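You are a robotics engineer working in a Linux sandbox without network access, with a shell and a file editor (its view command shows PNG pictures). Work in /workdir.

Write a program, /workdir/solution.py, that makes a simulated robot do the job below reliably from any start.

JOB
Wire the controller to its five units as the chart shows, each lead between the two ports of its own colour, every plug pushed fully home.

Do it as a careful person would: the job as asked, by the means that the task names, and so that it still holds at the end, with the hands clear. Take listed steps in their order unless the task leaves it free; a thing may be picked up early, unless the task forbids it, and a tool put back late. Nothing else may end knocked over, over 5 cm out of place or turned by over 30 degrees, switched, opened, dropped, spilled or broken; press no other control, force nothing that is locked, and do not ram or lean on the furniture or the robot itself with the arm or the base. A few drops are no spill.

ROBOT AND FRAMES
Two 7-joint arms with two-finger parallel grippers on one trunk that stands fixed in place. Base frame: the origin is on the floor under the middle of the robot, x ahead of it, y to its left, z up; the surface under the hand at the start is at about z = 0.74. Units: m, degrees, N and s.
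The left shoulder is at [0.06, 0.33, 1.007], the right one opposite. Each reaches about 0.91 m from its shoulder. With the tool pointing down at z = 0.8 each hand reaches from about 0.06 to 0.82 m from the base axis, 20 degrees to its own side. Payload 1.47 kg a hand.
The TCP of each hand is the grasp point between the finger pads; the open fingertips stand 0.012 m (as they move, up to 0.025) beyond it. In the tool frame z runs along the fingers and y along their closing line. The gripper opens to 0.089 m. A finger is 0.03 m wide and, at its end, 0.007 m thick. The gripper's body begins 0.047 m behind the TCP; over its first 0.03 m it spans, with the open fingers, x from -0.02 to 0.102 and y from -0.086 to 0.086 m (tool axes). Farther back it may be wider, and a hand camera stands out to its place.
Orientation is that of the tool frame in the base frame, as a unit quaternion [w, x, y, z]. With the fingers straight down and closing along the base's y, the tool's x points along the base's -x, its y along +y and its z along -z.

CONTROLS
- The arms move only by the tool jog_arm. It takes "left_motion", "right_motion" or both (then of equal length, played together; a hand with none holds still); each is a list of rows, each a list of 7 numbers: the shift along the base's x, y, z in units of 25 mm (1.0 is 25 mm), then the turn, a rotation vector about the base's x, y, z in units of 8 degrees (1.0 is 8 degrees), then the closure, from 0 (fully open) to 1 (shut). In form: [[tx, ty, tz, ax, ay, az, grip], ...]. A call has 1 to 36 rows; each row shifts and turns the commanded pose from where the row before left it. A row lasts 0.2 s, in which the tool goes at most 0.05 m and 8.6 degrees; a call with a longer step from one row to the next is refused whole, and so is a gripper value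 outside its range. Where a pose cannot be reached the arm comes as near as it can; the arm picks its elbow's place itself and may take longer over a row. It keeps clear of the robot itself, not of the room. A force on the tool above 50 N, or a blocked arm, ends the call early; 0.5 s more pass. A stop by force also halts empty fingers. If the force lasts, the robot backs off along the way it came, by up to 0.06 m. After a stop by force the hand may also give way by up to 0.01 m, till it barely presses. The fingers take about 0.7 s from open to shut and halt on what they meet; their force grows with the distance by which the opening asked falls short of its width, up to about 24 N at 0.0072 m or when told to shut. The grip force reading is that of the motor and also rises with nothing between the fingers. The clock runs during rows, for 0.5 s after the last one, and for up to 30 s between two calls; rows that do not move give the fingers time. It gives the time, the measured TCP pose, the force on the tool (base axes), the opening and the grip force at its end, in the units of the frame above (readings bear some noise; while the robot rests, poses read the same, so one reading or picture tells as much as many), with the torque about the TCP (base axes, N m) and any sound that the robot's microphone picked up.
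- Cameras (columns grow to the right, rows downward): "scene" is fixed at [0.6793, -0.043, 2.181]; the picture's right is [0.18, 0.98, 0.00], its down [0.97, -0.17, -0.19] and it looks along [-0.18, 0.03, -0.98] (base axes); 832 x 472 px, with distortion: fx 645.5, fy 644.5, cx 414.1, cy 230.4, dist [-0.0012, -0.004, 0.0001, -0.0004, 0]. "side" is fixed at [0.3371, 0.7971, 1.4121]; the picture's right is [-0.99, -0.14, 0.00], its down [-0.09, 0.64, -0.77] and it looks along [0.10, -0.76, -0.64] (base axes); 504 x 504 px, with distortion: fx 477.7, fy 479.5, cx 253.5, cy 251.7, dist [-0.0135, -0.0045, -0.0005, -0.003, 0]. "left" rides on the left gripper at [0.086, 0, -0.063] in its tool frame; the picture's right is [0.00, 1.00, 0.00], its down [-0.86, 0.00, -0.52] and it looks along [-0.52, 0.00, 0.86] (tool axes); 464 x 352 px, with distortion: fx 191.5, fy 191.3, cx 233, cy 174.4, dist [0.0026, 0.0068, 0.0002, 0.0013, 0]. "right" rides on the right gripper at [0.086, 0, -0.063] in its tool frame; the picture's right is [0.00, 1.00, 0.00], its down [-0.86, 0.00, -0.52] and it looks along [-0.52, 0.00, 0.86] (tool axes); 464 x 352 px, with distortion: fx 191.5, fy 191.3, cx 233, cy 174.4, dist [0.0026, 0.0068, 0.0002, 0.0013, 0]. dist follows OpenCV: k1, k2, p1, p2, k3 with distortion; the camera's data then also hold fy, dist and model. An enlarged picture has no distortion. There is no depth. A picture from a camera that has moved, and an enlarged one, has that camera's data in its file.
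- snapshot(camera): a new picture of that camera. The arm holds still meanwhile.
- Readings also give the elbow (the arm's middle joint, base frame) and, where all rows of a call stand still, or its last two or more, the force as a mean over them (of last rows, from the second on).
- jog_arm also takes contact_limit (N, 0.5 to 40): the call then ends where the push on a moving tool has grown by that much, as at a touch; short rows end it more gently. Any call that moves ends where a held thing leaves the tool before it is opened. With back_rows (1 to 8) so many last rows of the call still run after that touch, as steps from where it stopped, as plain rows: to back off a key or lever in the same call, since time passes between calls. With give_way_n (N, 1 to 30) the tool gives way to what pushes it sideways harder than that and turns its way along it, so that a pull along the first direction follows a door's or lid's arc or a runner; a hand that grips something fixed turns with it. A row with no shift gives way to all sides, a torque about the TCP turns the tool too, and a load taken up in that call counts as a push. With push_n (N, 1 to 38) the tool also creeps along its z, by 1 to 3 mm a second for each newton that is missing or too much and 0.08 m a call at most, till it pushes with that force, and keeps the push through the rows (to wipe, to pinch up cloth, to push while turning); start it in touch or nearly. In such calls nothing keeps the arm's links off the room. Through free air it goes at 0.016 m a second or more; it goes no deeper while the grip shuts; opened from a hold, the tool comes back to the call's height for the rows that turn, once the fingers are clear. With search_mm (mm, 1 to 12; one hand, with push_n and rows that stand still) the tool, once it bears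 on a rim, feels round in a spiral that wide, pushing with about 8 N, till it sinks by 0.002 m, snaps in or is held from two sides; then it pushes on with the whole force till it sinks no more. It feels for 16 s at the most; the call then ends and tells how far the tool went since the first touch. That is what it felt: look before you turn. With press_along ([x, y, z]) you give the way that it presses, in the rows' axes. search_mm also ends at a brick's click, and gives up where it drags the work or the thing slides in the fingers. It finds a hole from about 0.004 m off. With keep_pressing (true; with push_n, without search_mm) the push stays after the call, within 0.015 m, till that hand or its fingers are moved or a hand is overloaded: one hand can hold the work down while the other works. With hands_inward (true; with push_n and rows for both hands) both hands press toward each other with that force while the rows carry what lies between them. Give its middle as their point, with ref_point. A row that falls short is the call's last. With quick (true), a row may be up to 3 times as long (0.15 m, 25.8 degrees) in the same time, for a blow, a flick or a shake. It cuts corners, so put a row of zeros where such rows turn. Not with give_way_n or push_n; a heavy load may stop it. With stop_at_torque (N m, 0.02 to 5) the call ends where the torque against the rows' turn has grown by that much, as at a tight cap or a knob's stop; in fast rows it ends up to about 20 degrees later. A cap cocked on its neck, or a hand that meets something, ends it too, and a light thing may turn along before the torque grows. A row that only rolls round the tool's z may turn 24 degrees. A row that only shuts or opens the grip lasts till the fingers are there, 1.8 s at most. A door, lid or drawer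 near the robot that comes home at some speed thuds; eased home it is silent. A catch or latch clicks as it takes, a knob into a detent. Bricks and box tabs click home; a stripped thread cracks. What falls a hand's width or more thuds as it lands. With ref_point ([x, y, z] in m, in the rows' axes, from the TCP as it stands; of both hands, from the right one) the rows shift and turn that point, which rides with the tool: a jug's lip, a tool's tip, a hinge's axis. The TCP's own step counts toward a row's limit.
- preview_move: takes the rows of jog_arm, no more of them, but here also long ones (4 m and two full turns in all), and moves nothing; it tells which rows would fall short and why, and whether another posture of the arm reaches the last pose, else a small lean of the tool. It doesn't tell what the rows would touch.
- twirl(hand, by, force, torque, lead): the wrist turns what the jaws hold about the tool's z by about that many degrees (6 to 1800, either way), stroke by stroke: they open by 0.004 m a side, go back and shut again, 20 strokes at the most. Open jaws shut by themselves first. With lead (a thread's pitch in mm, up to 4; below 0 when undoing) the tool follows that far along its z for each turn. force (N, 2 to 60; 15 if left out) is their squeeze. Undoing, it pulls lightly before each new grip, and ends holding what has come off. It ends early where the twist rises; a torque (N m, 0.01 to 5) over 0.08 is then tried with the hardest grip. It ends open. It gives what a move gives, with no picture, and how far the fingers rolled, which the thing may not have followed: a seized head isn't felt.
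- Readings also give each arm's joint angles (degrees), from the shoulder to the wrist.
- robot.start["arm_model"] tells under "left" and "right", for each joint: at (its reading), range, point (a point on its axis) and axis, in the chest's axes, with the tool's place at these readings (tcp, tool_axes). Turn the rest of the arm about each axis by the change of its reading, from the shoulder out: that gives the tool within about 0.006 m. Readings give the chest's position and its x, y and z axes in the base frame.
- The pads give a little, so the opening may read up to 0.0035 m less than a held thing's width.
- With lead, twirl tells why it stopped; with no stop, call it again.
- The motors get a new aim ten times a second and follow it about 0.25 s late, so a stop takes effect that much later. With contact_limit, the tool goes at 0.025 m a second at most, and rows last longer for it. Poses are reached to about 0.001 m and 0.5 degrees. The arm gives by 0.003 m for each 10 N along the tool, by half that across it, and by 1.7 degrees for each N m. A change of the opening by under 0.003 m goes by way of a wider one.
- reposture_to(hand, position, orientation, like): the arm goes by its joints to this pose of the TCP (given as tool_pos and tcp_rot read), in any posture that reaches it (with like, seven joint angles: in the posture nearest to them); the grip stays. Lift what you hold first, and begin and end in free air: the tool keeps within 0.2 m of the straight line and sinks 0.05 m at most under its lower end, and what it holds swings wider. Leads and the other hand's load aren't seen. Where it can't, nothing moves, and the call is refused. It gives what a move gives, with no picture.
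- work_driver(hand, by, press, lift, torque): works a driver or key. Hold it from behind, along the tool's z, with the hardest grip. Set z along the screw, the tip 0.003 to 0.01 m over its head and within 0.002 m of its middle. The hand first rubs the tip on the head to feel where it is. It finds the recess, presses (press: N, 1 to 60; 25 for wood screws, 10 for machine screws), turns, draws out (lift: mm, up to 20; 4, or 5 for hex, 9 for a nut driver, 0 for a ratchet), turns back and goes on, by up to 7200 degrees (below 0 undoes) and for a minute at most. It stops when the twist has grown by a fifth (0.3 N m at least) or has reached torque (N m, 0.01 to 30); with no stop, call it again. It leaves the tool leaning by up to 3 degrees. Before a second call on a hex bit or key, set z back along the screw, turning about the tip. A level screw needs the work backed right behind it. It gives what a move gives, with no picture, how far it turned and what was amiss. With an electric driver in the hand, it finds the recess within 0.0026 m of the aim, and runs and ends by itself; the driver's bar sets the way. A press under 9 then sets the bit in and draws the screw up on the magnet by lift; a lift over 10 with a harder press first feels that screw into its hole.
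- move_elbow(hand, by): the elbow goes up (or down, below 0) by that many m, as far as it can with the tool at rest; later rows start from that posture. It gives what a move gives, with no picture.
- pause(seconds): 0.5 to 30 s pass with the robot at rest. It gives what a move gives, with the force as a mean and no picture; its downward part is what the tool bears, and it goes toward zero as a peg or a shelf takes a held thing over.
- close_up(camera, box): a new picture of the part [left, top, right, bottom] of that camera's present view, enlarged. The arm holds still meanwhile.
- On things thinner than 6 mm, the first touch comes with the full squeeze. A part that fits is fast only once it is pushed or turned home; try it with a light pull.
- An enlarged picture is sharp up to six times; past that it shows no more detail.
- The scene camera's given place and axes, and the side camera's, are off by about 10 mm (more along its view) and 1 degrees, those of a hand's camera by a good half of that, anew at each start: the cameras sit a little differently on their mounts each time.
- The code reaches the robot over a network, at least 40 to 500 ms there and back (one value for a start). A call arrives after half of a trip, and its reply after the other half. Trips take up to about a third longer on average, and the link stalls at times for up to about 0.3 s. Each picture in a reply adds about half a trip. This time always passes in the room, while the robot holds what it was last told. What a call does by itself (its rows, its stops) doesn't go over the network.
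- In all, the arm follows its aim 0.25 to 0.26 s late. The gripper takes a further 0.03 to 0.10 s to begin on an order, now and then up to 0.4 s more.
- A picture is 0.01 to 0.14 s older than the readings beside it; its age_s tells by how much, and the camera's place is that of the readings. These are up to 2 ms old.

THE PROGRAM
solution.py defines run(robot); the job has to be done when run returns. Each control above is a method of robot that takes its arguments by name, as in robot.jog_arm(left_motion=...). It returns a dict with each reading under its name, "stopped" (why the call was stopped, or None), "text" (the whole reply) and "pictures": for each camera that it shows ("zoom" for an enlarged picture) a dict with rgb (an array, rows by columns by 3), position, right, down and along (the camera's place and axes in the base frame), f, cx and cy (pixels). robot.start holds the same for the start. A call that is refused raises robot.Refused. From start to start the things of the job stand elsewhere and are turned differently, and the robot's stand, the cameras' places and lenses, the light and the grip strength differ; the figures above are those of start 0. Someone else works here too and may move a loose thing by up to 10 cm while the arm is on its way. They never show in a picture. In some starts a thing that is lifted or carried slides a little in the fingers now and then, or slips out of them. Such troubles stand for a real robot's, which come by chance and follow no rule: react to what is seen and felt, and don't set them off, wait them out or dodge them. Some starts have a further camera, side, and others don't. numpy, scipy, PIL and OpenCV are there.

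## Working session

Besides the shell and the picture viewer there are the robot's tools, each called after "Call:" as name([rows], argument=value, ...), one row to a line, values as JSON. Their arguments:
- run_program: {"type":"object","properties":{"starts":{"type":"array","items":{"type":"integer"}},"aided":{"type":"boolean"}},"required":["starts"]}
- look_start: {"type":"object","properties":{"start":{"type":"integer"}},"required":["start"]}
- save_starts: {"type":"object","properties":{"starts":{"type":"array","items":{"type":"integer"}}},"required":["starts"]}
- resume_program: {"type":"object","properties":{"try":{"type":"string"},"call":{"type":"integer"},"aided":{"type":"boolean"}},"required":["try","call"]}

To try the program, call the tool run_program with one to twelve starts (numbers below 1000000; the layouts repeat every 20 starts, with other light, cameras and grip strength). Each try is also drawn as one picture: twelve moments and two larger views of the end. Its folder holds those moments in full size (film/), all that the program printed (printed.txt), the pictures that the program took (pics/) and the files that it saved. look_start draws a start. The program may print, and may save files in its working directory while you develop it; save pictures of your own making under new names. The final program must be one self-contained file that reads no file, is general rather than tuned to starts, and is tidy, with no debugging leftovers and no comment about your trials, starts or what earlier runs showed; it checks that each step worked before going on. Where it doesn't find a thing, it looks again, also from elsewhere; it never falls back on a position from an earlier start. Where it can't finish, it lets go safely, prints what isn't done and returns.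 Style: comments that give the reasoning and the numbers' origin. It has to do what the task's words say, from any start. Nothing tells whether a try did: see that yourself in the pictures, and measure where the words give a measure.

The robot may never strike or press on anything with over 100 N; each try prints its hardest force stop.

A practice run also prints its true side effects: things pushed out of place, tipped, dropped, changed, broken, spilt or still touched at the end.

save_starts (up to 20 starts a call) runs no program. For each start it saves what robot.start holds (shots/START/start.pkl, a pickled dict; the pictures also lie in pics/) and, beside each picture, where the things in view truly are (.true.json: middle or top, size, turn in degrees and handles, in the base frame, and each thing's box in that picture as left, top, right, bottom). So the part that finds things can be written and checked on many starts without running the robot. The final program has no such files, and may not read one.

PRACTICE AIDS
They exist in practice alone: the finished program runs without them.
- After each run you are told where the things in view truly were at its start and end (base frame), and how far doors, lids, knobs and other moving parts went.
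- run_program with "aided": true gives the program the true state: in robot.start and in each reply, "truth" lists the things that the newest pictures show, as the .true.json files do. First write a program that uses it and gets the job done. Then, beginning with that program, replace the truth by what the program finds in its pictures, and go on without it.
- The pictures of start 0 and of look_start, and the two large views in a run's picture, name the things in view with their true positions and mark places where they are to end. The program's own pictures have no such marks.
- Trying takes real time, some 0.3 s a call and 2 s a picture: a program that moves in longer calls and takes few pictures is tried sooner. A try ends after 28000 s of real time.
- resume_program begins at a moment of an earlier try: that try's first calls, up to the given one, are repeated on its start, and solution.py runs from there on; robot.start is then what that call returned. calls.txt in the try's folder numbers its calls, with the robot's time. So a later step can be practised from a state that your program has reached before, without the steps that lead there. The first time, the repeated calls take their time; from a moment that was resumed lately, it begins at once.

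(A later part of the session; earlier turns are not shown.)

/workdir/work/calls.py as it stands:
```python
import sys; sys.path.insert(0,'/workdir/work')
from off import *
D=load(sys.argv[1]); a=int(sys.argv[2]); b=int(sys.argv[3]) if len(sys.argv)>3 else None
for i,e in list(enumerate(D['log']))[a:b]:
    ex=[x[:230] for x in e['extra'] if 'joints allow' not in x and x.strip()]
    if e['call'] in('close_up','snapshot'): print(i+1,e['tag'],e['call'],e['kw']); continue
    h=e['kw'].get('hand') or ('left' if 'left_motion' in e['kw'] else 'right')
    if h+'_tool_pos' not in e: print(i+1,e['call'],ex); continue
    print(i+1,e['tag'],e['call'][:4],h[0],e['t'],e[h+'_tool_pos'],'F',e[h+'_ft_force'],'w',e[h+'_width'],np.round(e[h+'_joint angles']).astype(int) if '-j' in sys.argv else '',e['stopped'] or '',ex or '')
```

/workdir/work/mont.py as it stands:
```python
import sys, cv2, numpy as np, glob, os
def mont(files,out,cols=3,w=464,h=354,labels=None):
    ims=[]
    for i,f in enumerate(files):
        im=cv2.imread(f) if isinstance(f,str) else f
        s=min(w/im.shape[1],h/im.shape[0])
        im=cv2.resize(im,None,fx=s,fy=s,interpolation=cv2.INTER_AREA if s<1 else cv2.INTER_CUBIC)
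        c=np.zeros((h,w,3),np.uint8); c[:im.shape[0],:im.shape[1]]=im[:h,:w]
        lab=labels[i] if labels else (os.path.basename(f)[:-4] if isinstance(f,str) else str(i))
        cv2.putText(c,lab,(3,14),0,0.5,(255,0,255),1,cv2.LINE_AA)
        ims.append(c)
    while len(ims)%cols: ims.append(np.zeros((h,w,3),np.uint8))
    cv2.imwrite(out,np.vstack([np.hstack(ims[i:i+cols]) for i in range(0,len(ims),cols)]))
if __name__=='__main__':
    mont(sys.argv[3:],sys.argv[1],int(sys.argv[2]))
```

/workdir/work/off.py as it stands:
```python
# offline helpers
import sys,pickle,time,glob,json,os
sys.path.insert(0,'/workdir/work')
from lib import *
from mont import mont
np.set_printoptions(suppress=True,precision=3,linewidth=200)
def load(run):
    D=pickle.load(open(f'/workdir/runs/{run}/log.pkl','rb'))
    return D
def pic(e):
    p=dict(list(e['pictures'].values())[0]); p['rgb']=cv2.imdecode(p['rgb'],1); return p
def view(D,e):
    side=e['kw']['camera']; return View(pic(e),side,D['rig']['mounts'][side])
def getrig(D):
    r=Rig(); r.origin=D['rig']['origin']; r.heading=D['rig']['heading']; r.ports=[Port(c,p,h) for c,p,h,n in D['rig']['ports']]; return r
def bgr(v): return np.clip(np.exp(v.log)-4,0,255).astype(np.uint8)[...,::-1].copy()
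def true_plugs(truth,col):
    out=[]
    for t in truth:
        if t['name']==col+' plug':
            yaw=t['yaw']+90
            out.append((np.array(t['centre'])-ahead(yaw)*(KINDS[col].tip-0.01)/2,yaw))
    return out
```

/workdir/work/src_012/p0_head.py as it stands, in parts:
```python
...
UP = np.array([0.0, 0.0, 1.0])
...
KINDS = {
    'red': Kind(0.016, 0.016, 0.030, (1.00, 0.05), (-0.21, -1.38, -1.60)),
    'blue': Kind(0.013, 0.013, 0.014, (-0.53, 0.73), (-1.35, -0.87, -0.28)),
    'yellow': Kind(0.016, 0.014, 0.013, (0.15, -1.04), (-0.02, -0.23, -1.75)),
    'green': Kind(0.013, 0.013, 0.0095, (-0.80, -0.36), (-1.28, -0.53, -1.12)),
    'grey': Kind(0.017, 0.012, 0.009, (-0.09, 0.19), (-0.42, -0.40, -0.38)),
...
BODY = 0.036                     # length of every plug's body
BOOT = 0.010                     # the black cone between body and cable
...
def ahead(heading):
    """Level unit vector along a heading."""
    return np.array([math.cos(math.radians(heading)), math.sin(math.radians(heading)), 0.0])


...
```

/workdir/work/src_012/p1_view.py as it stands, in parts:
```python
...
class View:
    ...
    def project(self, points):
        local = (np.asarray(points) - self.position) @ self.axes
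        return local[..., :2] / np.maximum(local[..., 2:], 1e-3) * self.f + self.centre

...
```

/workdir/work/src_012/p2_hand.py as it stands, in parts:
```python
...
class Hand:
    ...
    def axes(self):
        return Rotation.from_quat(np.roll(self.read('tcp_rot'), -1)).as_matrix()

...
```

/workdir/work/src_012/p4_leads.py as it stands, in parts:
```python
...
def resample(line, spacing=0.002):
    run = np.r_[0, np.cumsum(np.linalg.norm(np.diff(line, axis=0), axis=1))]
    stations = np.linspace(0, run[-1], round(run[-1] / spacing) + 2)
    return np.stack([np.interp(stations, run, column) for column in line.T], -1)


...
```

```bash
cd /workdir && cat > work/pics.py <<'E'
import sys; sys.path.insert(0,'/workdir/work')
from off import *
# pics.py RUN from to [tag,...] [cols]
D=load(sys.argv[1]); a,b=int(sys.argv[2]),int(sys.argv[3]); tags=sys.argv[4].split(',') if len(sys.argv)>4 and sys.argv[4]!='-' else None
ims=[];labs=[]
for i,e in list(enumerate(D['log']))[a:b]:
    if e['call'] in('close_up','snapshot') and (not tags or e['tag'] in tags):
        ims.append(pic(e)['rgb'][...,::-1].copy()); labs.append(f"{i+1} {e['tag']} {e['kw']['camera']}")
mont(ims,'/workdir/work/m.png',int(sys.argv[5]) if len(sys.argv)>5 else 3,labels=labs); print(len(ims))
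E
python3 work/pics.py 012_start18 760 905 take,in_hand 4; grep PUSH runs/012_start18/dev.txt | sed -n 9p; grep PUSH runs/012_start19/dev.txt | sed -n 6p;  python3 work/calls.py 012_start18 853 872 | cut -c1-150
```

```text
9
[892 t=1326.1] PUSH grey -13.4:0.6 -12.2:0.7 -10.7:1.0 -9.5:0.9 -8.2:2.0 -7.5:5.2 -7.4:6.2 -7.1:8.2 -6.7:10.7 -6.5:14.4 -6.5:17.4[-3,4] -6.3:20.3[-3,5] -6.2:22.5[-3,6] | -6.6:21.7[-2,6] | 5.5:4.5! snap 5.4:-2.0
[599 t=760.9] PUSH yellow -17.8:-0.6 -17.0:-0.0 -15.1:-1.0 -13.6:-0.3 -11.4:-0.3 -10.7:-0.5 -9.4:2.5[0,4] -8.2:2.4 -7.5:4.4 -7.0:4.0 -4.6:4.5 -4.4:8.3[-1,4] -4.1:10.1[0,5] -3.8:12.1[-1,6] -3.2:14.8[-2,7] -2.5:17.4[-3,8] -2.0:20.4[-2,9] -1.1:19.8[-1,8] 0.4:20.2[-1,10] 1.4:22.1[-3,10]! snap | 1.6:18.1[-2,6] 1.5:11.5[-1,4] 1.4:8.5 1.4:3.6 1.3:-0.2 1.2:-6.4[1,-6] | 1.5:2.2 1.4:1.7
854 look_over close_up {'camera': 'left', 'box': [92, 6, 373, 219]}
855 take jog_ l 1279.7 [0.4523, 0.3415, 1.0982] F [-0.1, 0.4, 0.4] w 0.0888   
856 take jog_ r 1282.2 [0.2884, -0.1261, 0.8709] F [0.3, -0.3, 1.1] w 0.0619   
857 take close_up {'camera': 'right', 'box': [153, 85, 306, 201]}
858 take jog_ r 1284.5 [0.2888, -0.1251, 0.8001] F [-1.3, -0.9, -0.4] w 0.0287   
859 take jog_ r 1286.1 [0.2882, -0.125, 0.7914] F [1.0, 0.3, 0.4] w 0.0287   
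860 take jog_ r 1288.2 [0.2882, -0.1256, 0.7708] F [0.1, 0.1, 0.4] w 0.0287   
861 take jog_ r 1289.3 [0.2881, -0.1257, 0.7698] F [-0.6, 0.7, -0.2] w 0.0287   
862 take jog_ r 1290.5 [0.2885, -0.1245, 0.7698] F [0.0, 0.3, 0.7] w 0.0287   
863 take jog_ r 1291.7 [0.2881, -0.1256, 0.7708] F [0.0, -0.1, 0.8] w 0.0287   
864 take jog_ r 1292.8 [0.2883, -0.1258, 0.7698] F [0.0, 0.3, -0.5] w 0.0287   
865 take jog_ r 1294.0 [0.2883, -0.1257, 0.7698] F [0.5, -0.1, 0.1] w 0.0182   
866 take jog_ r 1295.0 [0.2883, -0.1257, 0.7698] F [0.1, 0.7, 0.3] w 0.0182   
867 in_hand close_up {'camera': 'right', 'box': [164, 167, 301, 271]}
868 carry jog_ r 1297.2 [0.288, -0.1255, 0.8538] F [0.2, -0.3, 1.0] w 0.0182   
869 carry jog_ r 1301.0 [0.526, -0.0559, 0.8565] F [-0.2, 0.2, 0.3] w 0.0182   
870 carry jog_ r 1302.5 [0.5257, -0.0553, 0.8176] F [-0.1, 0.7, 0.1] w 0.0182   
871 plug_in jog_ r 1304.2 [0.5295, -0.0553, 0.8061] F [0.3, 0.7, 0.6] w 0.0182   
872 plug_in jog_ r 1305.3 [0.5294, -0.0554, 0.806] F [0.1, -0.7, 0.2] w 0.0182   
```

View /workdir/work/m.png

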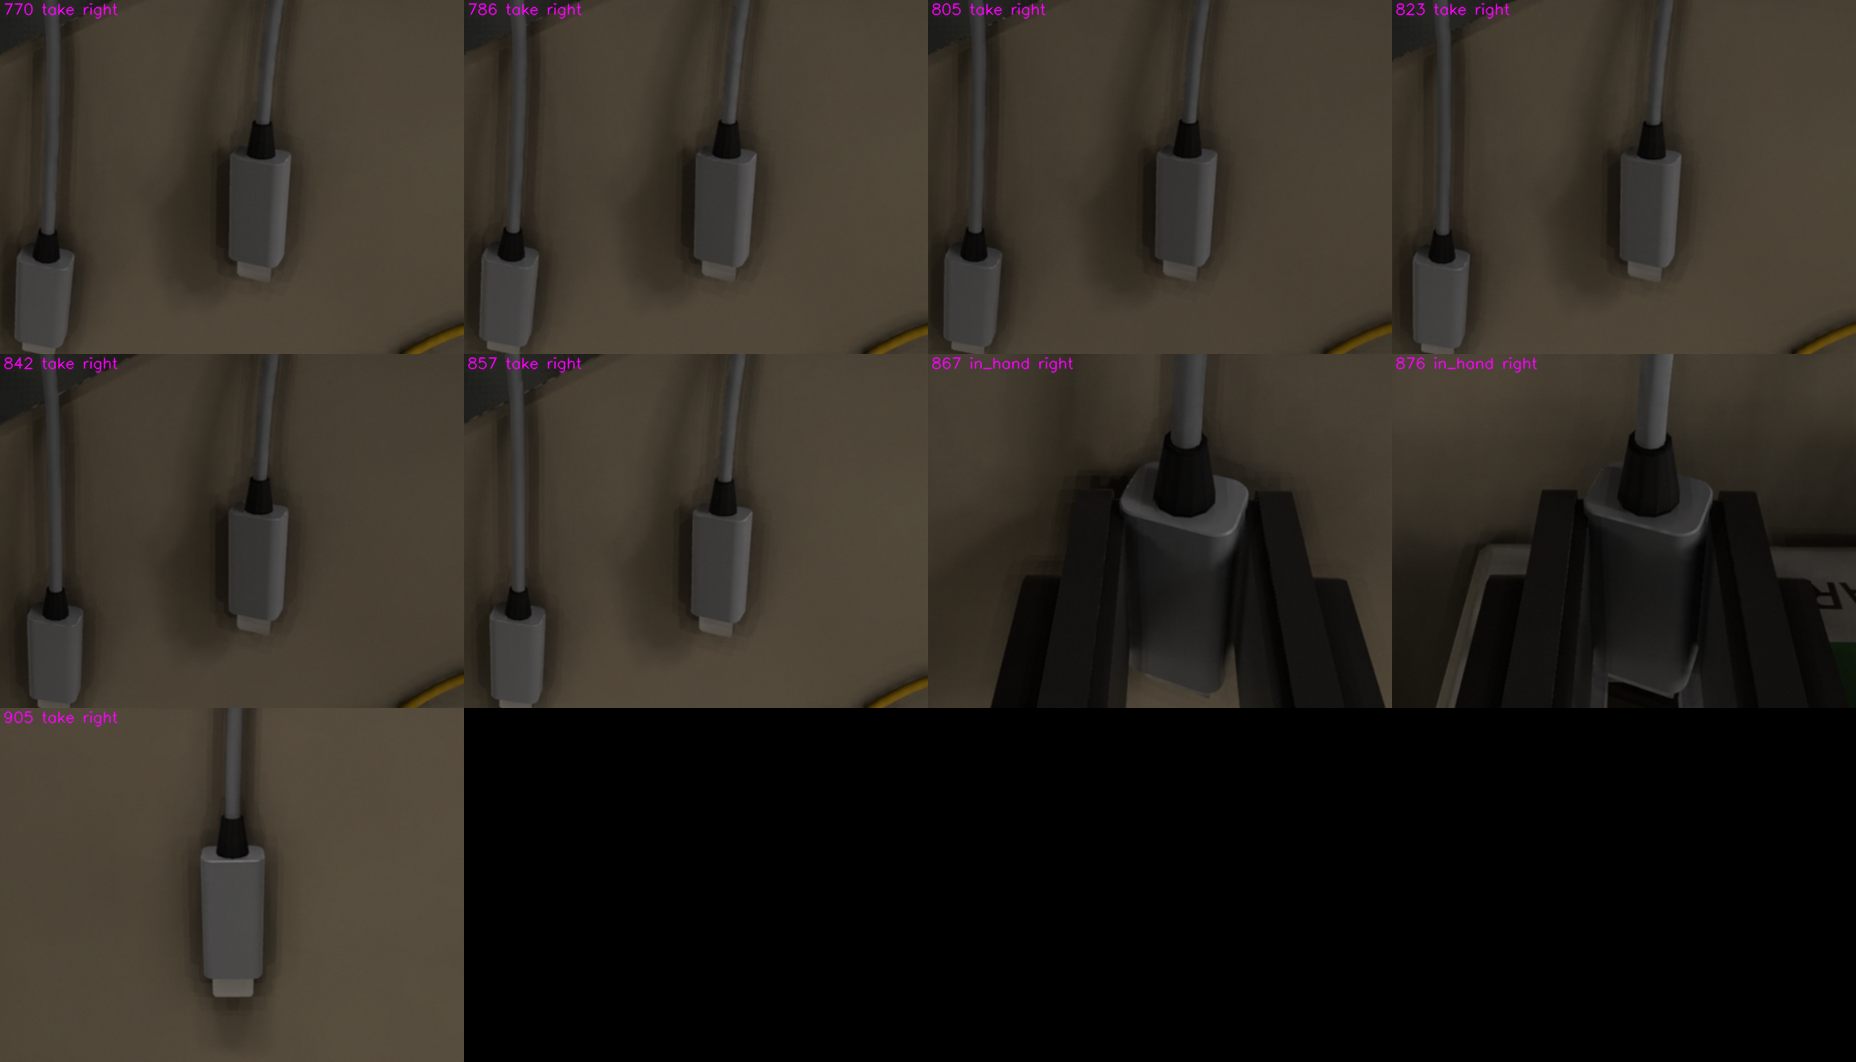

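```bash
cd /workdir && cat > work/t_ih.py <<'E'
from off import *
D=load(sys.argv[1]); L=D['log']
ims=[];labs=[]
for i,e in enumerate(L):
    if e['tag']=='in_hand' and L[i-1]['tag']=='plug_in':
        ims.append(pic(e)['rgb'][...,::-1].copy()); labs.append(f"{i+1} {e['kw']['camera']} w={L[i-1][e['kw']['camera']+'_width']}")
ims.append(cv2.imread(f'/workdir/runs/{sys.argv[1]}/pics/'+sorted(f for f in os.listdir(f'/workdir/runs/{sys.argv[1]}/pics') if f.endswith('scene.png'))[-1])[150:400,150:650]); labs.append('end')
mont(ims,'/workdir/work/m.png',4,labels=labs)
E
cd work && python3 t_ih.py 012_start19
```

```text
(no output)
```

View /workdir/work/m.png

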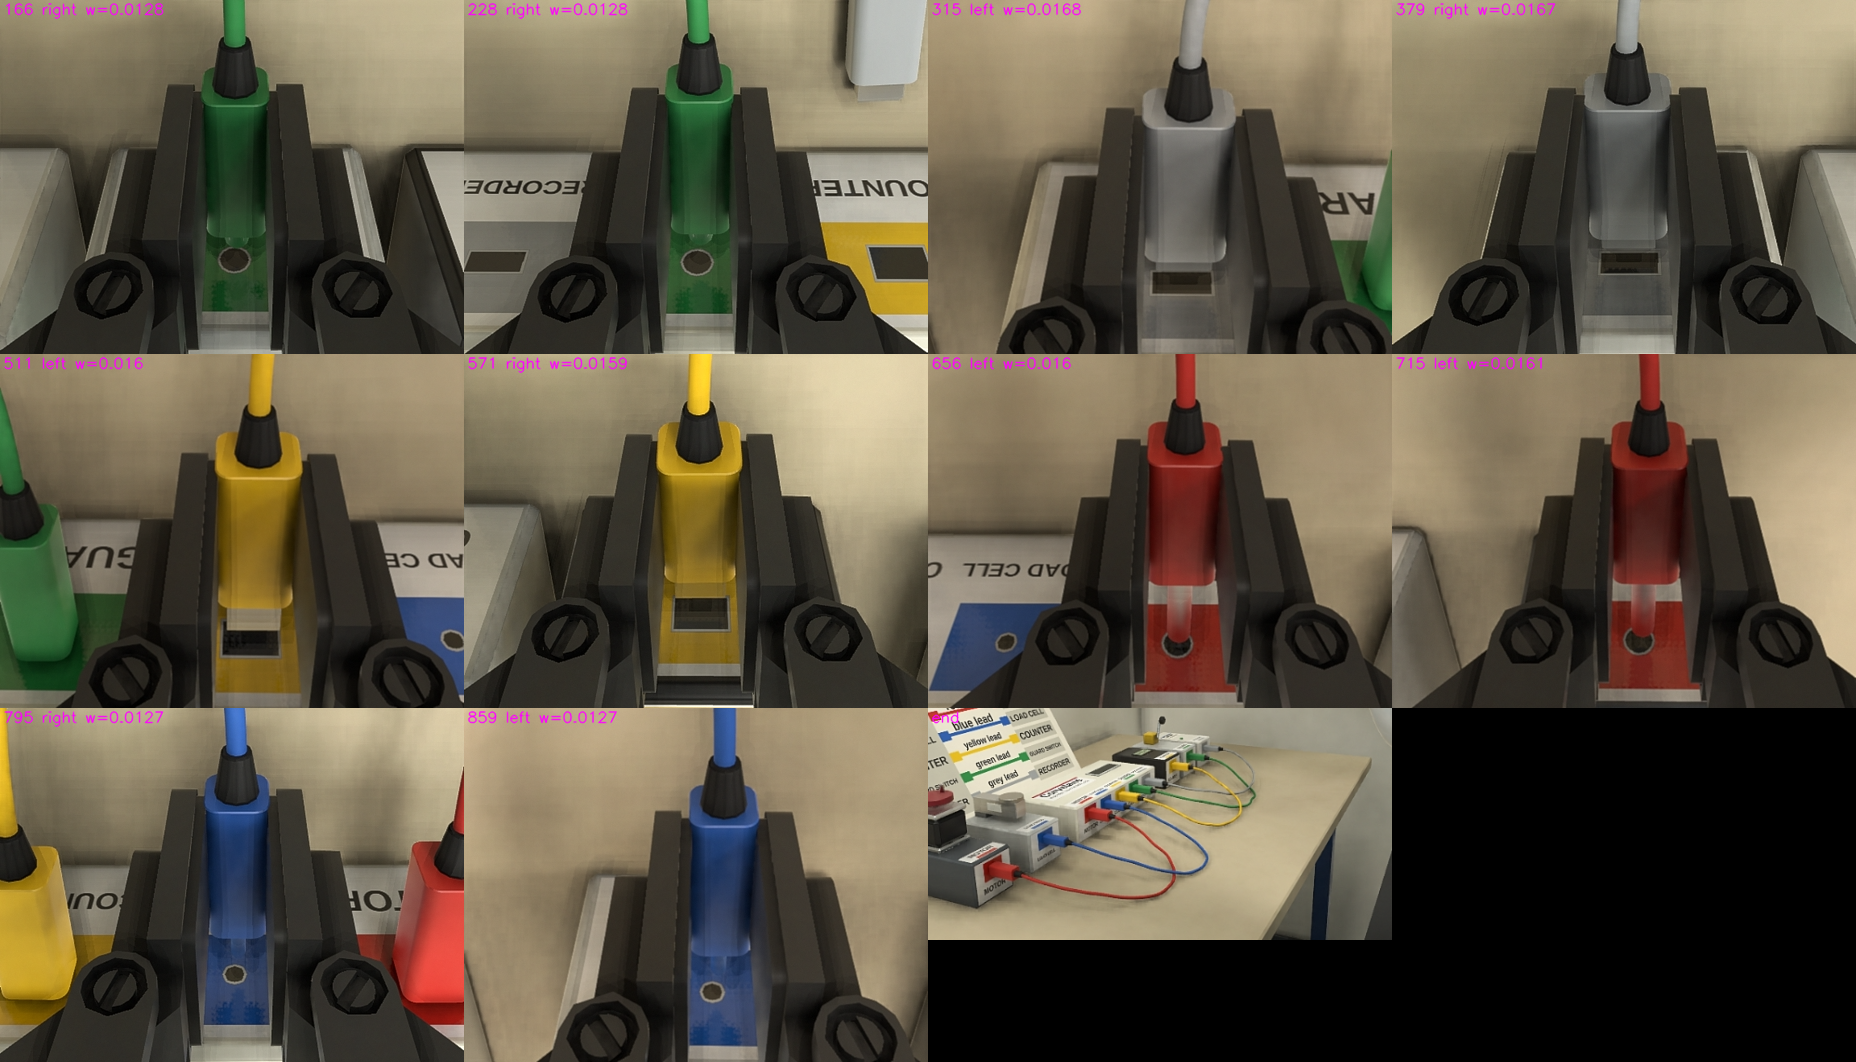

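```bash
cd /workdir && python3 - <<'E'
import sys; sys.path.insert(0,'work')
from off import *
D=load('012_start19'); L=D['log']
for i in range(480,612):
    e=L[i]
    if e['call']=='close_up': 
        print(i+1,e['tag'],e['kw']['camera'],e['kw']['box'][2]-e['kw']['box'][0],end=' | ')
print()
for i in (551,571,606):
    for e in L[i::-1]:
        if 'truth' in e:
            for t in e['truth']:
                if 'yellow' in t['name']: print(i,t)
            break
ims=[pic(L[i])['rgb'][...,::-1].copy() for i in range(455,612) if L[i]['call']=='close_up' and ((L[i]['tag']=='look_over' and L[i]['kw']['box'][2]-L[i]['kw']['box'][0]>200 and abs(pic(L[i])['position'][1]-D['rig']['origin'][1])<0.1) or L[i]['tag']=='take')]
mont(ims,'work/m.png',4)
E
```

```text
482 look_over right 282 | 483 look_over left 281 | 485 look_over left 281 | 486 look_over left 78 | 487 look_over left 77 | 488 look_over left 77 | 490 look_over left 77 | 492 take left 154 | 502 in_hand left 142 | 511 in_hand left 142 | 547 look_over right 282 | 548 look_over left 282 | 550 look_over left 281 | 551 look_over left 77 | 552 look_over left 78 | 555 take right 164 | 562 in_hand right 143 | 571 in_hand right 143 | 604 look_over right 282 | 605 look_over left 282 | 607 look_over left 281 | 608 look_over left 77 | 609 look_over left 77 | 611 take left 153 | 
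551 {'name': 'yellow lead', 'centre': [0.42, 0.069, 0.755], 'corners': [[0.345, 0.103, 0.745], [0.382, -0.037, 0.753], [0.57, 0.04, 0.782], [0.429, 0.124, 0.745]], 'top_z': 0.782}
551 {'name': 'yellow plug', 'centre': [0.598, 0.04, 0.782], 'size': [0.016, 0.014, 0.059], 'yaw': -90.0, 'tilt': 90, 'foot_top_z': [0.775, 0.789]}
551 {'name': 'yellow plug', 'centre': [0.399, -0.058, 0.749], 'size': [0.016, 0.014, 0.059], 'yaw': -142.0, 'tilt': 82, 'foot_top_z': [0.738, 0.761]}
571 {'name': 'yellow lead', 'centre': [0.471, -0.065, 0.765], 'corners': [[0.422, -0.118, 0.751], [0.551, -0.175, 0.789], [0.57, 0.04, 0.782], [0.437, -0.005, 0.754]], 'top_z': 0.789}
571 {'name': 'yellow plug', 'centre': [0.598, 0.04, 0.782], 'size': [0.016, 0.014, 0.059], 'yaw': -90.0, 'tilt': 90, 'foot_top_z': [0.775, 0.789]}
571 {'name': 'yellow plug', 'centre': [0.579, -0.175, 0.785], 'size': [0.016, 0.014, 0.059], 'yaw': -90.0, 'tilt': 81, 'foot_top_z': [0.773, 0.796]}
606 {'name': 'yellow lead', 'centre': [0.479, -0.067, 0.763], 'corners': [[0.438, -0.009, 0.754], [0.436, -0.123, 0.75], [0.57, -0.175, 0.784], [0.57, 0.04, 0.782]], 'top_z': 0.784}
606 {'name': 'yellow plug', 'centre': [0.598, 0.04, 0.782], 'size': [0.016, 0.014, 0.059], 'yaw': -90.0, 'tilt': 90, 'foot_top_z': [0.775, 0.789]}
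606 {'name': 'yellow plug', 'centre': [0.597, -0.175, 0.783], 'size': [0.016, 0.014, 0.059], 'yaw': -90.0, 'tilt': 88, 'foot_top_z': [0.775, 0.791]}
```

View /workdir/work/m.png

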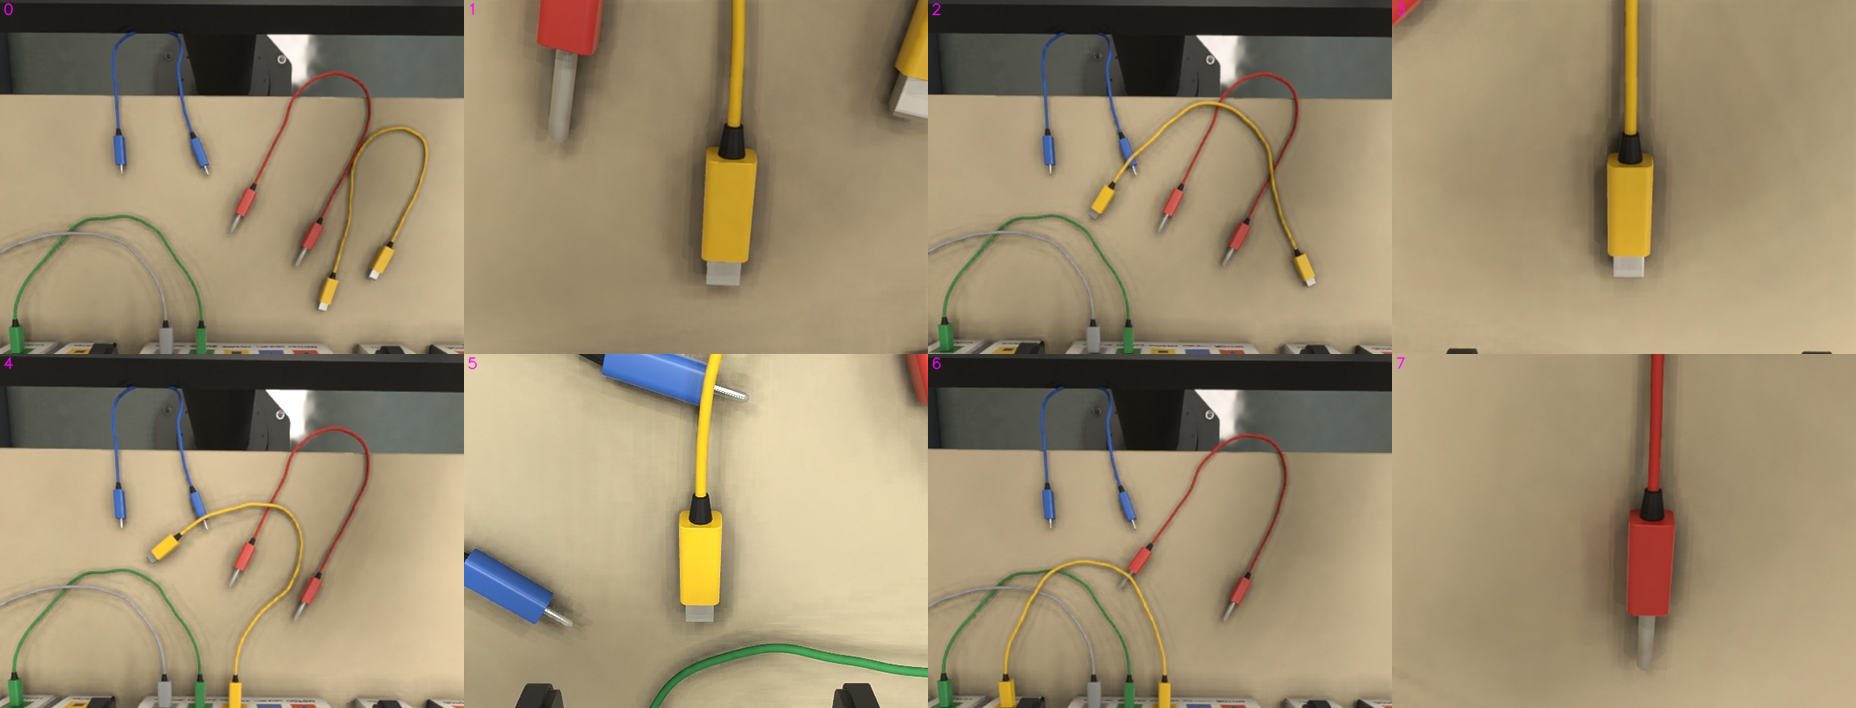

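```bash
cd /workdir && cat > work/t_slip.py <<'E'
from off import *
def held(D):
    L=D['log']; out=[]
    for i,e in enumerate(L):
        if e['tag']=='in_hand' and e['call']=='close_up':
            side=e['kw']['camera']
            p=next(x for x in L[i::-1] if side+'_tool_pos' in x)
            pos=np.array(p[side+'_tool_pos']); R=Rotation.from_quat(np.roll(p[side+'_tcp_rot'],-1)).as_matrix()
            tr=next((x['truth'] for x in L[i:i+1]+[p] if 'truth' in x),None)
            pl=[t for t in tr or [] if t['name'].endswith('plug')]
            if not pl: continue
            t=min(pl,key=lambda t:np.linalg.norm(np.array(t['centre'])-pos-0.022*R[:,2]))
            col=t['name'].split()[0]; h=t['yaw']+90; pit=t.get('tilt',90)-90
            ax=ahead(h)*math.cos(math.radians(pit))+UP*math.sin(math.radians(pit))
            c=np.array(t['centre'])-ax*(KINDS[col].tip-0.01)/2
            l=(c-pos)@R; a=ax@R
            out.append(dict(i=i,col=col,prev=L[i-1]['tag'],fwd=-l[0],lat=l[1],below=l[2],pitch=math.degrees(math.asin(-a[2])),yaw=math.degrees(math.asin(a[1])),w=p[side+'_width'],pos=pos,R=R,t=t))
    return out
if __name__=='__main__':
  for run in sys.argv[1:]:
    H=held(load(run)); s=run+': '
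    for h in H:
        s+=('\n ' if h['prev']=='take' and 0 else ' ')+(f"| {h['i']+1}{h['col'][:3]} " if h['prev']=='take' else '>')+f"{h['fwd']*1e3:.0f},{h['below']*1e3:.0f},{h['pitch']:.0f}"
    print(s)
E
cd work && python3 t_slip.py 012_start0 012_start2 012_start18 012_start19
```

```text
012_start0:  | 70yel 3,23,0 >3,23,-0 | 96yel 2,24,1 >2,24,1 | 122gre 2,25,0 >2,25,-0 | 146gre 2,24,0 >2,24,0 | 170gre 2,24,-0 >2,24,-0 | 195red 3,23,0 >2,23,0 | 255red 2,22,-0 >2,22,-0 | 313blu 4,23,0 >3,23,-0 | 338blu 3,23,0 >4,23,1 | 400blu 0,22,-1 >1,22,-1 | 457yel 1,23,-0 >1,22,0 | 485yel 2,23,0 >2,23,-0 | 513yel 1,23,-0 >2,23,-0 | 539yel 1,24,0 >2,24,1 | 565yel 2,23,-0 >2,22,-0 | 594yel 1,22,-0 >2,22,0 | 653yel 2,23,-1 >2,23,-1 | 711gre 3,24,0 >3,24,-0 | 738gre 2,23,-0 >2,24,-0 | 797gre 1,24,0 >2,24,0 | 852gre 1,25,-0 >2,25,-0 | 908gre 4,23,-0 >4,23,-0
012_start2:  | 72gre 3,24,-0 >4,24,-0 | 97gre 4,24,-0 >3,24,-0 | 122blu 2,23,1 >2,24,3 | 147blu 2,23,0 >2,24,1 | 172gre 3,24,0 >3,25,-0 | 195gre 3,23,1 >3,24,1 | 251gre 3,23,-0 >2,24,-0 | 305gre 3,24,0 >4,24,0 | 332gre 4,24,-0 >4,24,1 | 388gre 5,24,1 >5,24,1 | 440yel 3,23,-1 >3,23,-1 | 465yel 3,23,-0 >3,24,-0 | 489yel 3,22,0 >3,22,-0 | 549yel 3,23,-0 >3,23,-0 | 607red 4,22,-0 >4,21,-0 | 670red 4,23,-0 >3,22,-0 | 730blu 3,22,-1 >2,23,-1 | 755blu 2,23,0 >2,24,3 | 780blu 2,23,-0 >2,24,-0 | 805blu 2,23,0 >3,25,1 | 866blu 2,23,-1 >3,23,-1
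012_start18:  | 69yel 2,23,0 >2,23,-0 | 90yel 2,23,0 >2,22,-0 | 115red 2,22,0 >1,22,-0 | 176red 2,22,0 >2,22,0 | 234blu 2,22,0 >3,23,3 | 256blu 2,23,-0 >1,23,-0 | 317blu 2,23,-0 >2,23,2 | 371gre 3,24,0 >2,23,0 | 396gre 3,23,-0 >4,22,-0 | 416yel 2,23,0 >2,23,0 | 441yel 3,23,0 >2,23,0 | 469yel 2,24,-0 >2,24,2 | 494yel 1,23,-1 >2,22,-1 | 519yel 1,23,0 >2,23,0 | 578yel 2,23,-0 >2,23,0 | 635gre 2,23,0 >2,24,-0 | 661gre 2,23,-0 >1,24,0 | 723gre 1,23,-1 >1,24,1 | 867gre 1,22,-2 >1,22,-2 | 915gre 4,24,-1 >4,24,2
012_start19:  | 73blu 3,23,0 >3,23,0 | 102blu 2,23,0 >3,24,-0 | 132gre 2,23,0 >2,23,1 | 157gre 3,23,0 >2,23,0 | 219gre 2,24,-0 >2,24,0 | 279gre 5,24,-0 >5,24,-0 | 306gre 3,25,-0 >3,25,0 | 370gre 4,25,-1 >4,24,-1 | 423yel 4,22,-0 >3,22,-0 | 447yel 2,23,-0 >2,23,-0 | 473yel 3,24,0 >4,23,-0 | 502yel 2,23,-0 >3,23,0 | 562yel 1,21,-8 >2,20,-9 | 621red 3,23,-0 >2,23,-0 | 647red 3,22,-0 >3,23,2 | 706red 2,22,0 >3,22,-0 | 761blu 2,23,0 >3,24,-0 | 786blu 3,23,-0 >3,23,-1 | 850blu 2,24,-0 >1,24,0
```

```bash
cd /workdir && cat > work/t_geo.py <<'E'
from off import *
from t_slip import held
ims=[]
for run,idx in (('012_start19',(166,315,511,656)),('012_start0',(400,908))):
    D=load(run); H={h['i']+1:h for h in held(D)}
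    for i in idx:
        h=H[i]; v=view(D,D['log'][i-1]); k=KINDS[h['col']]
        im=bgr(v); im=np.clip(255*(im/255.)**0.6,0,255).astype(np.uint8)
        c=h['pos']+h['R']@[-h['fwd'],0,h['below']]; A=h['R']@np.diag([-1,1,-1.])
        S=3; im=cv2.resize(im,None,fx=S,fy=S,interpolation=cv2.INTER_CUBIC)
        t=np.linspace(0,2*np.pi,24)
        P=[np.c_[np.full(24,-.018),.0043*np.cos(t),.0043*np.sin(t)],np.c_[np.full(24,-.028),.0027*np.cos(t),.0027*np.sin(t)],
           np.array([[a,b*k.width/2,z*k.height/2] for a in(-.018,.018) for b in(-1,0,1) for z in (-1,1)])]
        px=v.project(c+np.vstack(P)@A.T)
        for p in px: cv2.circle(im,tuple(((p+.5)*S-.5).round().astype(int)),2,(255,0,255),-1)
        x=int(px[:,0].mean()*S); y=max(int(px[:,1].min()*S)-40,0)
        ims.append(im[y:y+760,x-220:x+220])
mont(ims,'/workdir/work/m.png',6,w=320,h=560)
E
cd work && python3 t_geo.py
```

```text
(no output)
```

View /workdir/work/m.png

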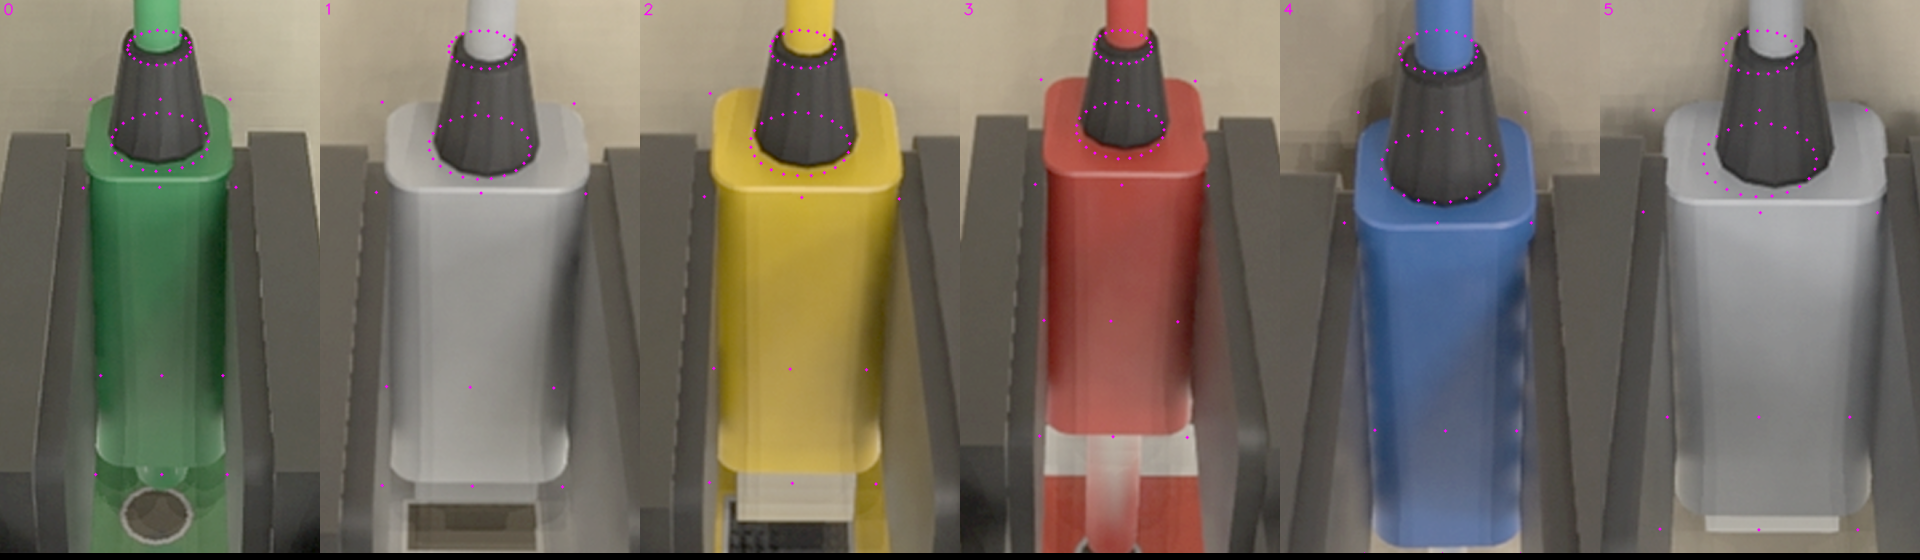

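```bash
cd /workdir && cat > work/fit.py <<'E'
from off import *
PAR=dict(corner=0.0033,base=0.0043,end=0.0028,cable=0.002,sat=0.3,bev=0.0,front=1.0)
def outline(kind):
    """The edges of a plug that show from above and behind, in its own axes (ahead, left, up).
    Returns short segments (n, 2, 3) and for each whether it borders the black boot."""
    def arc(a,radius,start,end,b=0.0,c=0.0,n=4):
        t=np.radians(np.linspace(start,end,n))
        return np.c_[np.full(n,a),b+radius*np.cos(t),c+radius*np.sin(t)]
    r=PAR['corner']; b,c=kind.width/2-r,kind.height/2-r; back=-BODY/2+PAR['bev']
    boot=np.vstack([arc(-BODY/2,PAR['base'],90,0,n=6),arc(-BODY/2-BOOT,PAR['end'],0,-35,n=2)])
    lines=[boot,arc(-BODY/2-BOOT,PAR['cable'],0,90),
           np.vstack([[back,0,c+r],arc(back,r,90,0,b,c),arc(back,r,0,-70,b,-c)]),
           np.vstack([[-back,0,c+r],arc(-back,r,90,0,b,c),[back/2,b+r,c]])]
    segs=[];black=[]
    for k,line in enumerate(lines):
        line=resample(line,0.0012)
        s=np.stack([line[:-1],line[1:]],1)
        segs+=[s,s[:,::-1]*[1,-1,1]]; black+=[k<2]*2*len(s)
    return np.concatenate(segs),np.array(black)
def fit_plug(view,colour,centre,axes,spread,rounds=14,N=600):
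    segs,black=outline(KINDS[colour])
    mm=view.f*0.001/np.linalg.norm(centre-view.position)
    rng=np.random.default_rng(0)
    mean,cov=np.zeros(6),np.eye(6)
    spread=np.array(spread)
    for k in range(rounds):
        reach=mm*max(1.6*0.75**k,0.25)
        image=cv2.GaussianBlur(view.log,(0,0),max(0.6*reach,1.0))
        x=rng.multivariate_normal(mean,cov,N)
        p=x*spread
        R=axes@Rotation.from_rotvec(p[:,3:],degrees=True).as_matrix()
        C=centre+p[:,:3]@axes.T
        px=view.project(C[:,None,None]+np.einsum('nij,skj->nski',R,segs))
        t=px[:,:,1]-px[:,:,0]; n=t[...,::-1]*[1,-1]*reach/np.linalg.norm(t,axis=-1,keepdims=True)
        m=px.mean(2)
        def look(q): return cv2.remap(image,q.astype(np.float32),None,cv2.INTER_LINEAR,borderMode=cv2.BORDER_REPLICATE)
        d=look(m+n)-look(m-n)
        c=np.where(black,d.mean(-1)*PAR.get('sgn',1)*1.7,np.linalg.norm(d,axis=-1))
        s=(c/(abs(c)+PAR['sat'])).mean(1)-0.002*(x**2).sum(1)
        best=np.argsort(-s)[:N//12]
        mean=x[best].mean(0); cov=0.7*np.cov(x[best].T)*1.3+0.3*cov
    p=mean*spread
    return s.max(),centre+axes@p[:3],axes@Rotation.from_rotvec(p[3:],degrees=True).as_matrix(),p
def draw(v,colour,c,A,S=2):
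    im=bgr(v); im=np.clip(255*(im/255.)**0.6,0,255).astype(np.uint8); im=cv2.resize(im,None,fx=S,fy=S,interpolation=cv2.INTER_CUBIC)
    px=v.project(c+outline(KINDS[colour])[0][:,0]@A.T)
    for p in px: cv2.circle(im,tuple(((p+.5)*S-.5).round().astype(int)),1,(255,0,255),-1)
    x=int(px[:,0].mean()*S); y=max(int(px[:,1].min()*S)-30,0)
    return im[y:y+500,max(x-150,0):x+150]
E
cat > work/t_fit.py <<'E'
from fit import *
from t_slip import held
import pickle
cache='/tmp/ih.pkl'
if not os.path.exists(cache):
    data=[]
    for run in ('012_start0','012_start2','012_start18','012_start19'):
        D=load(run)
        for h in held(D): data.append((run,h,D['log'][h['i']],D['rig']))
    pickle.dump(data,open(cache,'wb'))
data=pickle.load(open(cache,'rb'))
for a in sys.argv[1:]:
    k,x=a.split('='); PAR[k]=float(x)
rng=np.random.default_rng(1); res=[]; ims=[];labs=[]; t0=time.time()
for run,h,e,rig in data[::int(PAR.get('skip',1))]:
    v=view(dict(rig=rig),e); A=h['R']@np.diag([-1,1,-1.]); k=KINDS[h['col']]
    off=rng.uniform(-1,1,3)*[0.004,0.004,10]*PAR.get('off',0)
    c=h['pos']+A@[0.003+off[0],0,-(0.0301-k.height/2)+off[1]]
    s,c2,A2,p=fit_plug(v,h['col'],c,A@Rotation.from_rotvec([0,off[2],0],degrees=True).as_matrix(),[0.004,0.0005,0.003,10,8,1])
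    l=(c2-h['pos'])@A; rv=Rotation.from_matrix(A.T@A2).as_rotvec(degrees=True)
    r=[(l[0]-h['fwd'])*1e3,l[1]*1e3,(-l[2]-h['below'])*1e3,rv[0],-rv[1]-h['pitch'],rv[2],s]
    res.append((h['col'],r))
    if abs(r[0])>1.5 or abs(r[2])>1.5 or abs(r[3])>4 or abs(r[4])>2.5:
        ims.append(draw(v,h['col'],c2,A2)); labs.append(f"{run[9:]}:{h['i']+1} "+' '.join(f'{x:.0f}' for x in r[:6]))
print('time',(time.time()-t0)/len(res),'bad',len(ims),'of',len(res))
for col in KINDS:
    R=np.array([r for c,r in res if c==col]); print(col,len(R),'med',np.median(R,0).round(2),'sd',R.std(0).round(2),'min s',R[:,6].min().round(2))
if ims: mont(ims[:12],'/workdir/work/m.png',6,w=300,h=500,labels=labs)
E
cd work && python3 t_fit.py skip=5 sgn=1; python3 t_fit.py skip=5 sgn=-1
```

```text
time 0.7421359076644435 bad 33 of 33
red 4 med [  6.29   0.6    1.06  -0.18 -17.27  -0.23   0.39] sd [0.86 0.45 0.82 0.79 1.18 0.17 0.02] min s 0.36
blue 6 med [  7.04   0.04   0.45   2.33 -15.39   0.06   0.42] sd [2.56 0.29 2.02 1.89 7.   0.13 0.02] min s 0.4
yellow 11 med [  4.11   0.4   -0.49   0.1  -15.94   0.16   0.4 ] sd [2.2  0.31 1.73 1.22 6.5  0.71 0.03] min s 0.37
green 5 med [  6.54   0.11   0.77   0.27 -16.54  -0.06   0.44] sd [0.98 0.37 1.34 1.06 3.23 0.37 0.02] min s 0.41
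grey 7 med [  3.62  -0.25  -1.89   1.72 -14.08   0.2    0.34] sd [1.89 0.52 3.24 5.35 5.09 0.55 0.04] min s 0.29
time 0.7395026394815156 bad 8 of 33
red 4 med [ 0.07  0.49  0.6  -0.61 -0.75  0.15  0.66] sd [0.65 0.49 0.45 0.49 0.66 0.12 0.02] min s 0.64
blue 6 med [-0.65 -0.02 -0.12  1.27 -1.03 -0.05  0.64] sd [0.95 0.22 0.39 1.23 0.63 0.32 0.02] min s 0.61
yellow 11 med [-0.24  0.45 -0.45 -0.4  -1.31  0.1   0.68] sd [0.94 0.44 0.79 0.73 0.75 0.27 0.02] min s 0.62
green 5 med [-0.73  0.09 -0.19 -0.26 -0.71 -0.09  0.65] sd [0.56 0.28 0.26 2.17 0.19 0.18 0.01] min s 0.64
grey 7 med [-0.82  0.03 -0.76  0.2  -0.22  0.02  0.6 ] sd [0.83 0.28 1.01 2.65 1.09 0.22 0.03] min s 0.58
```

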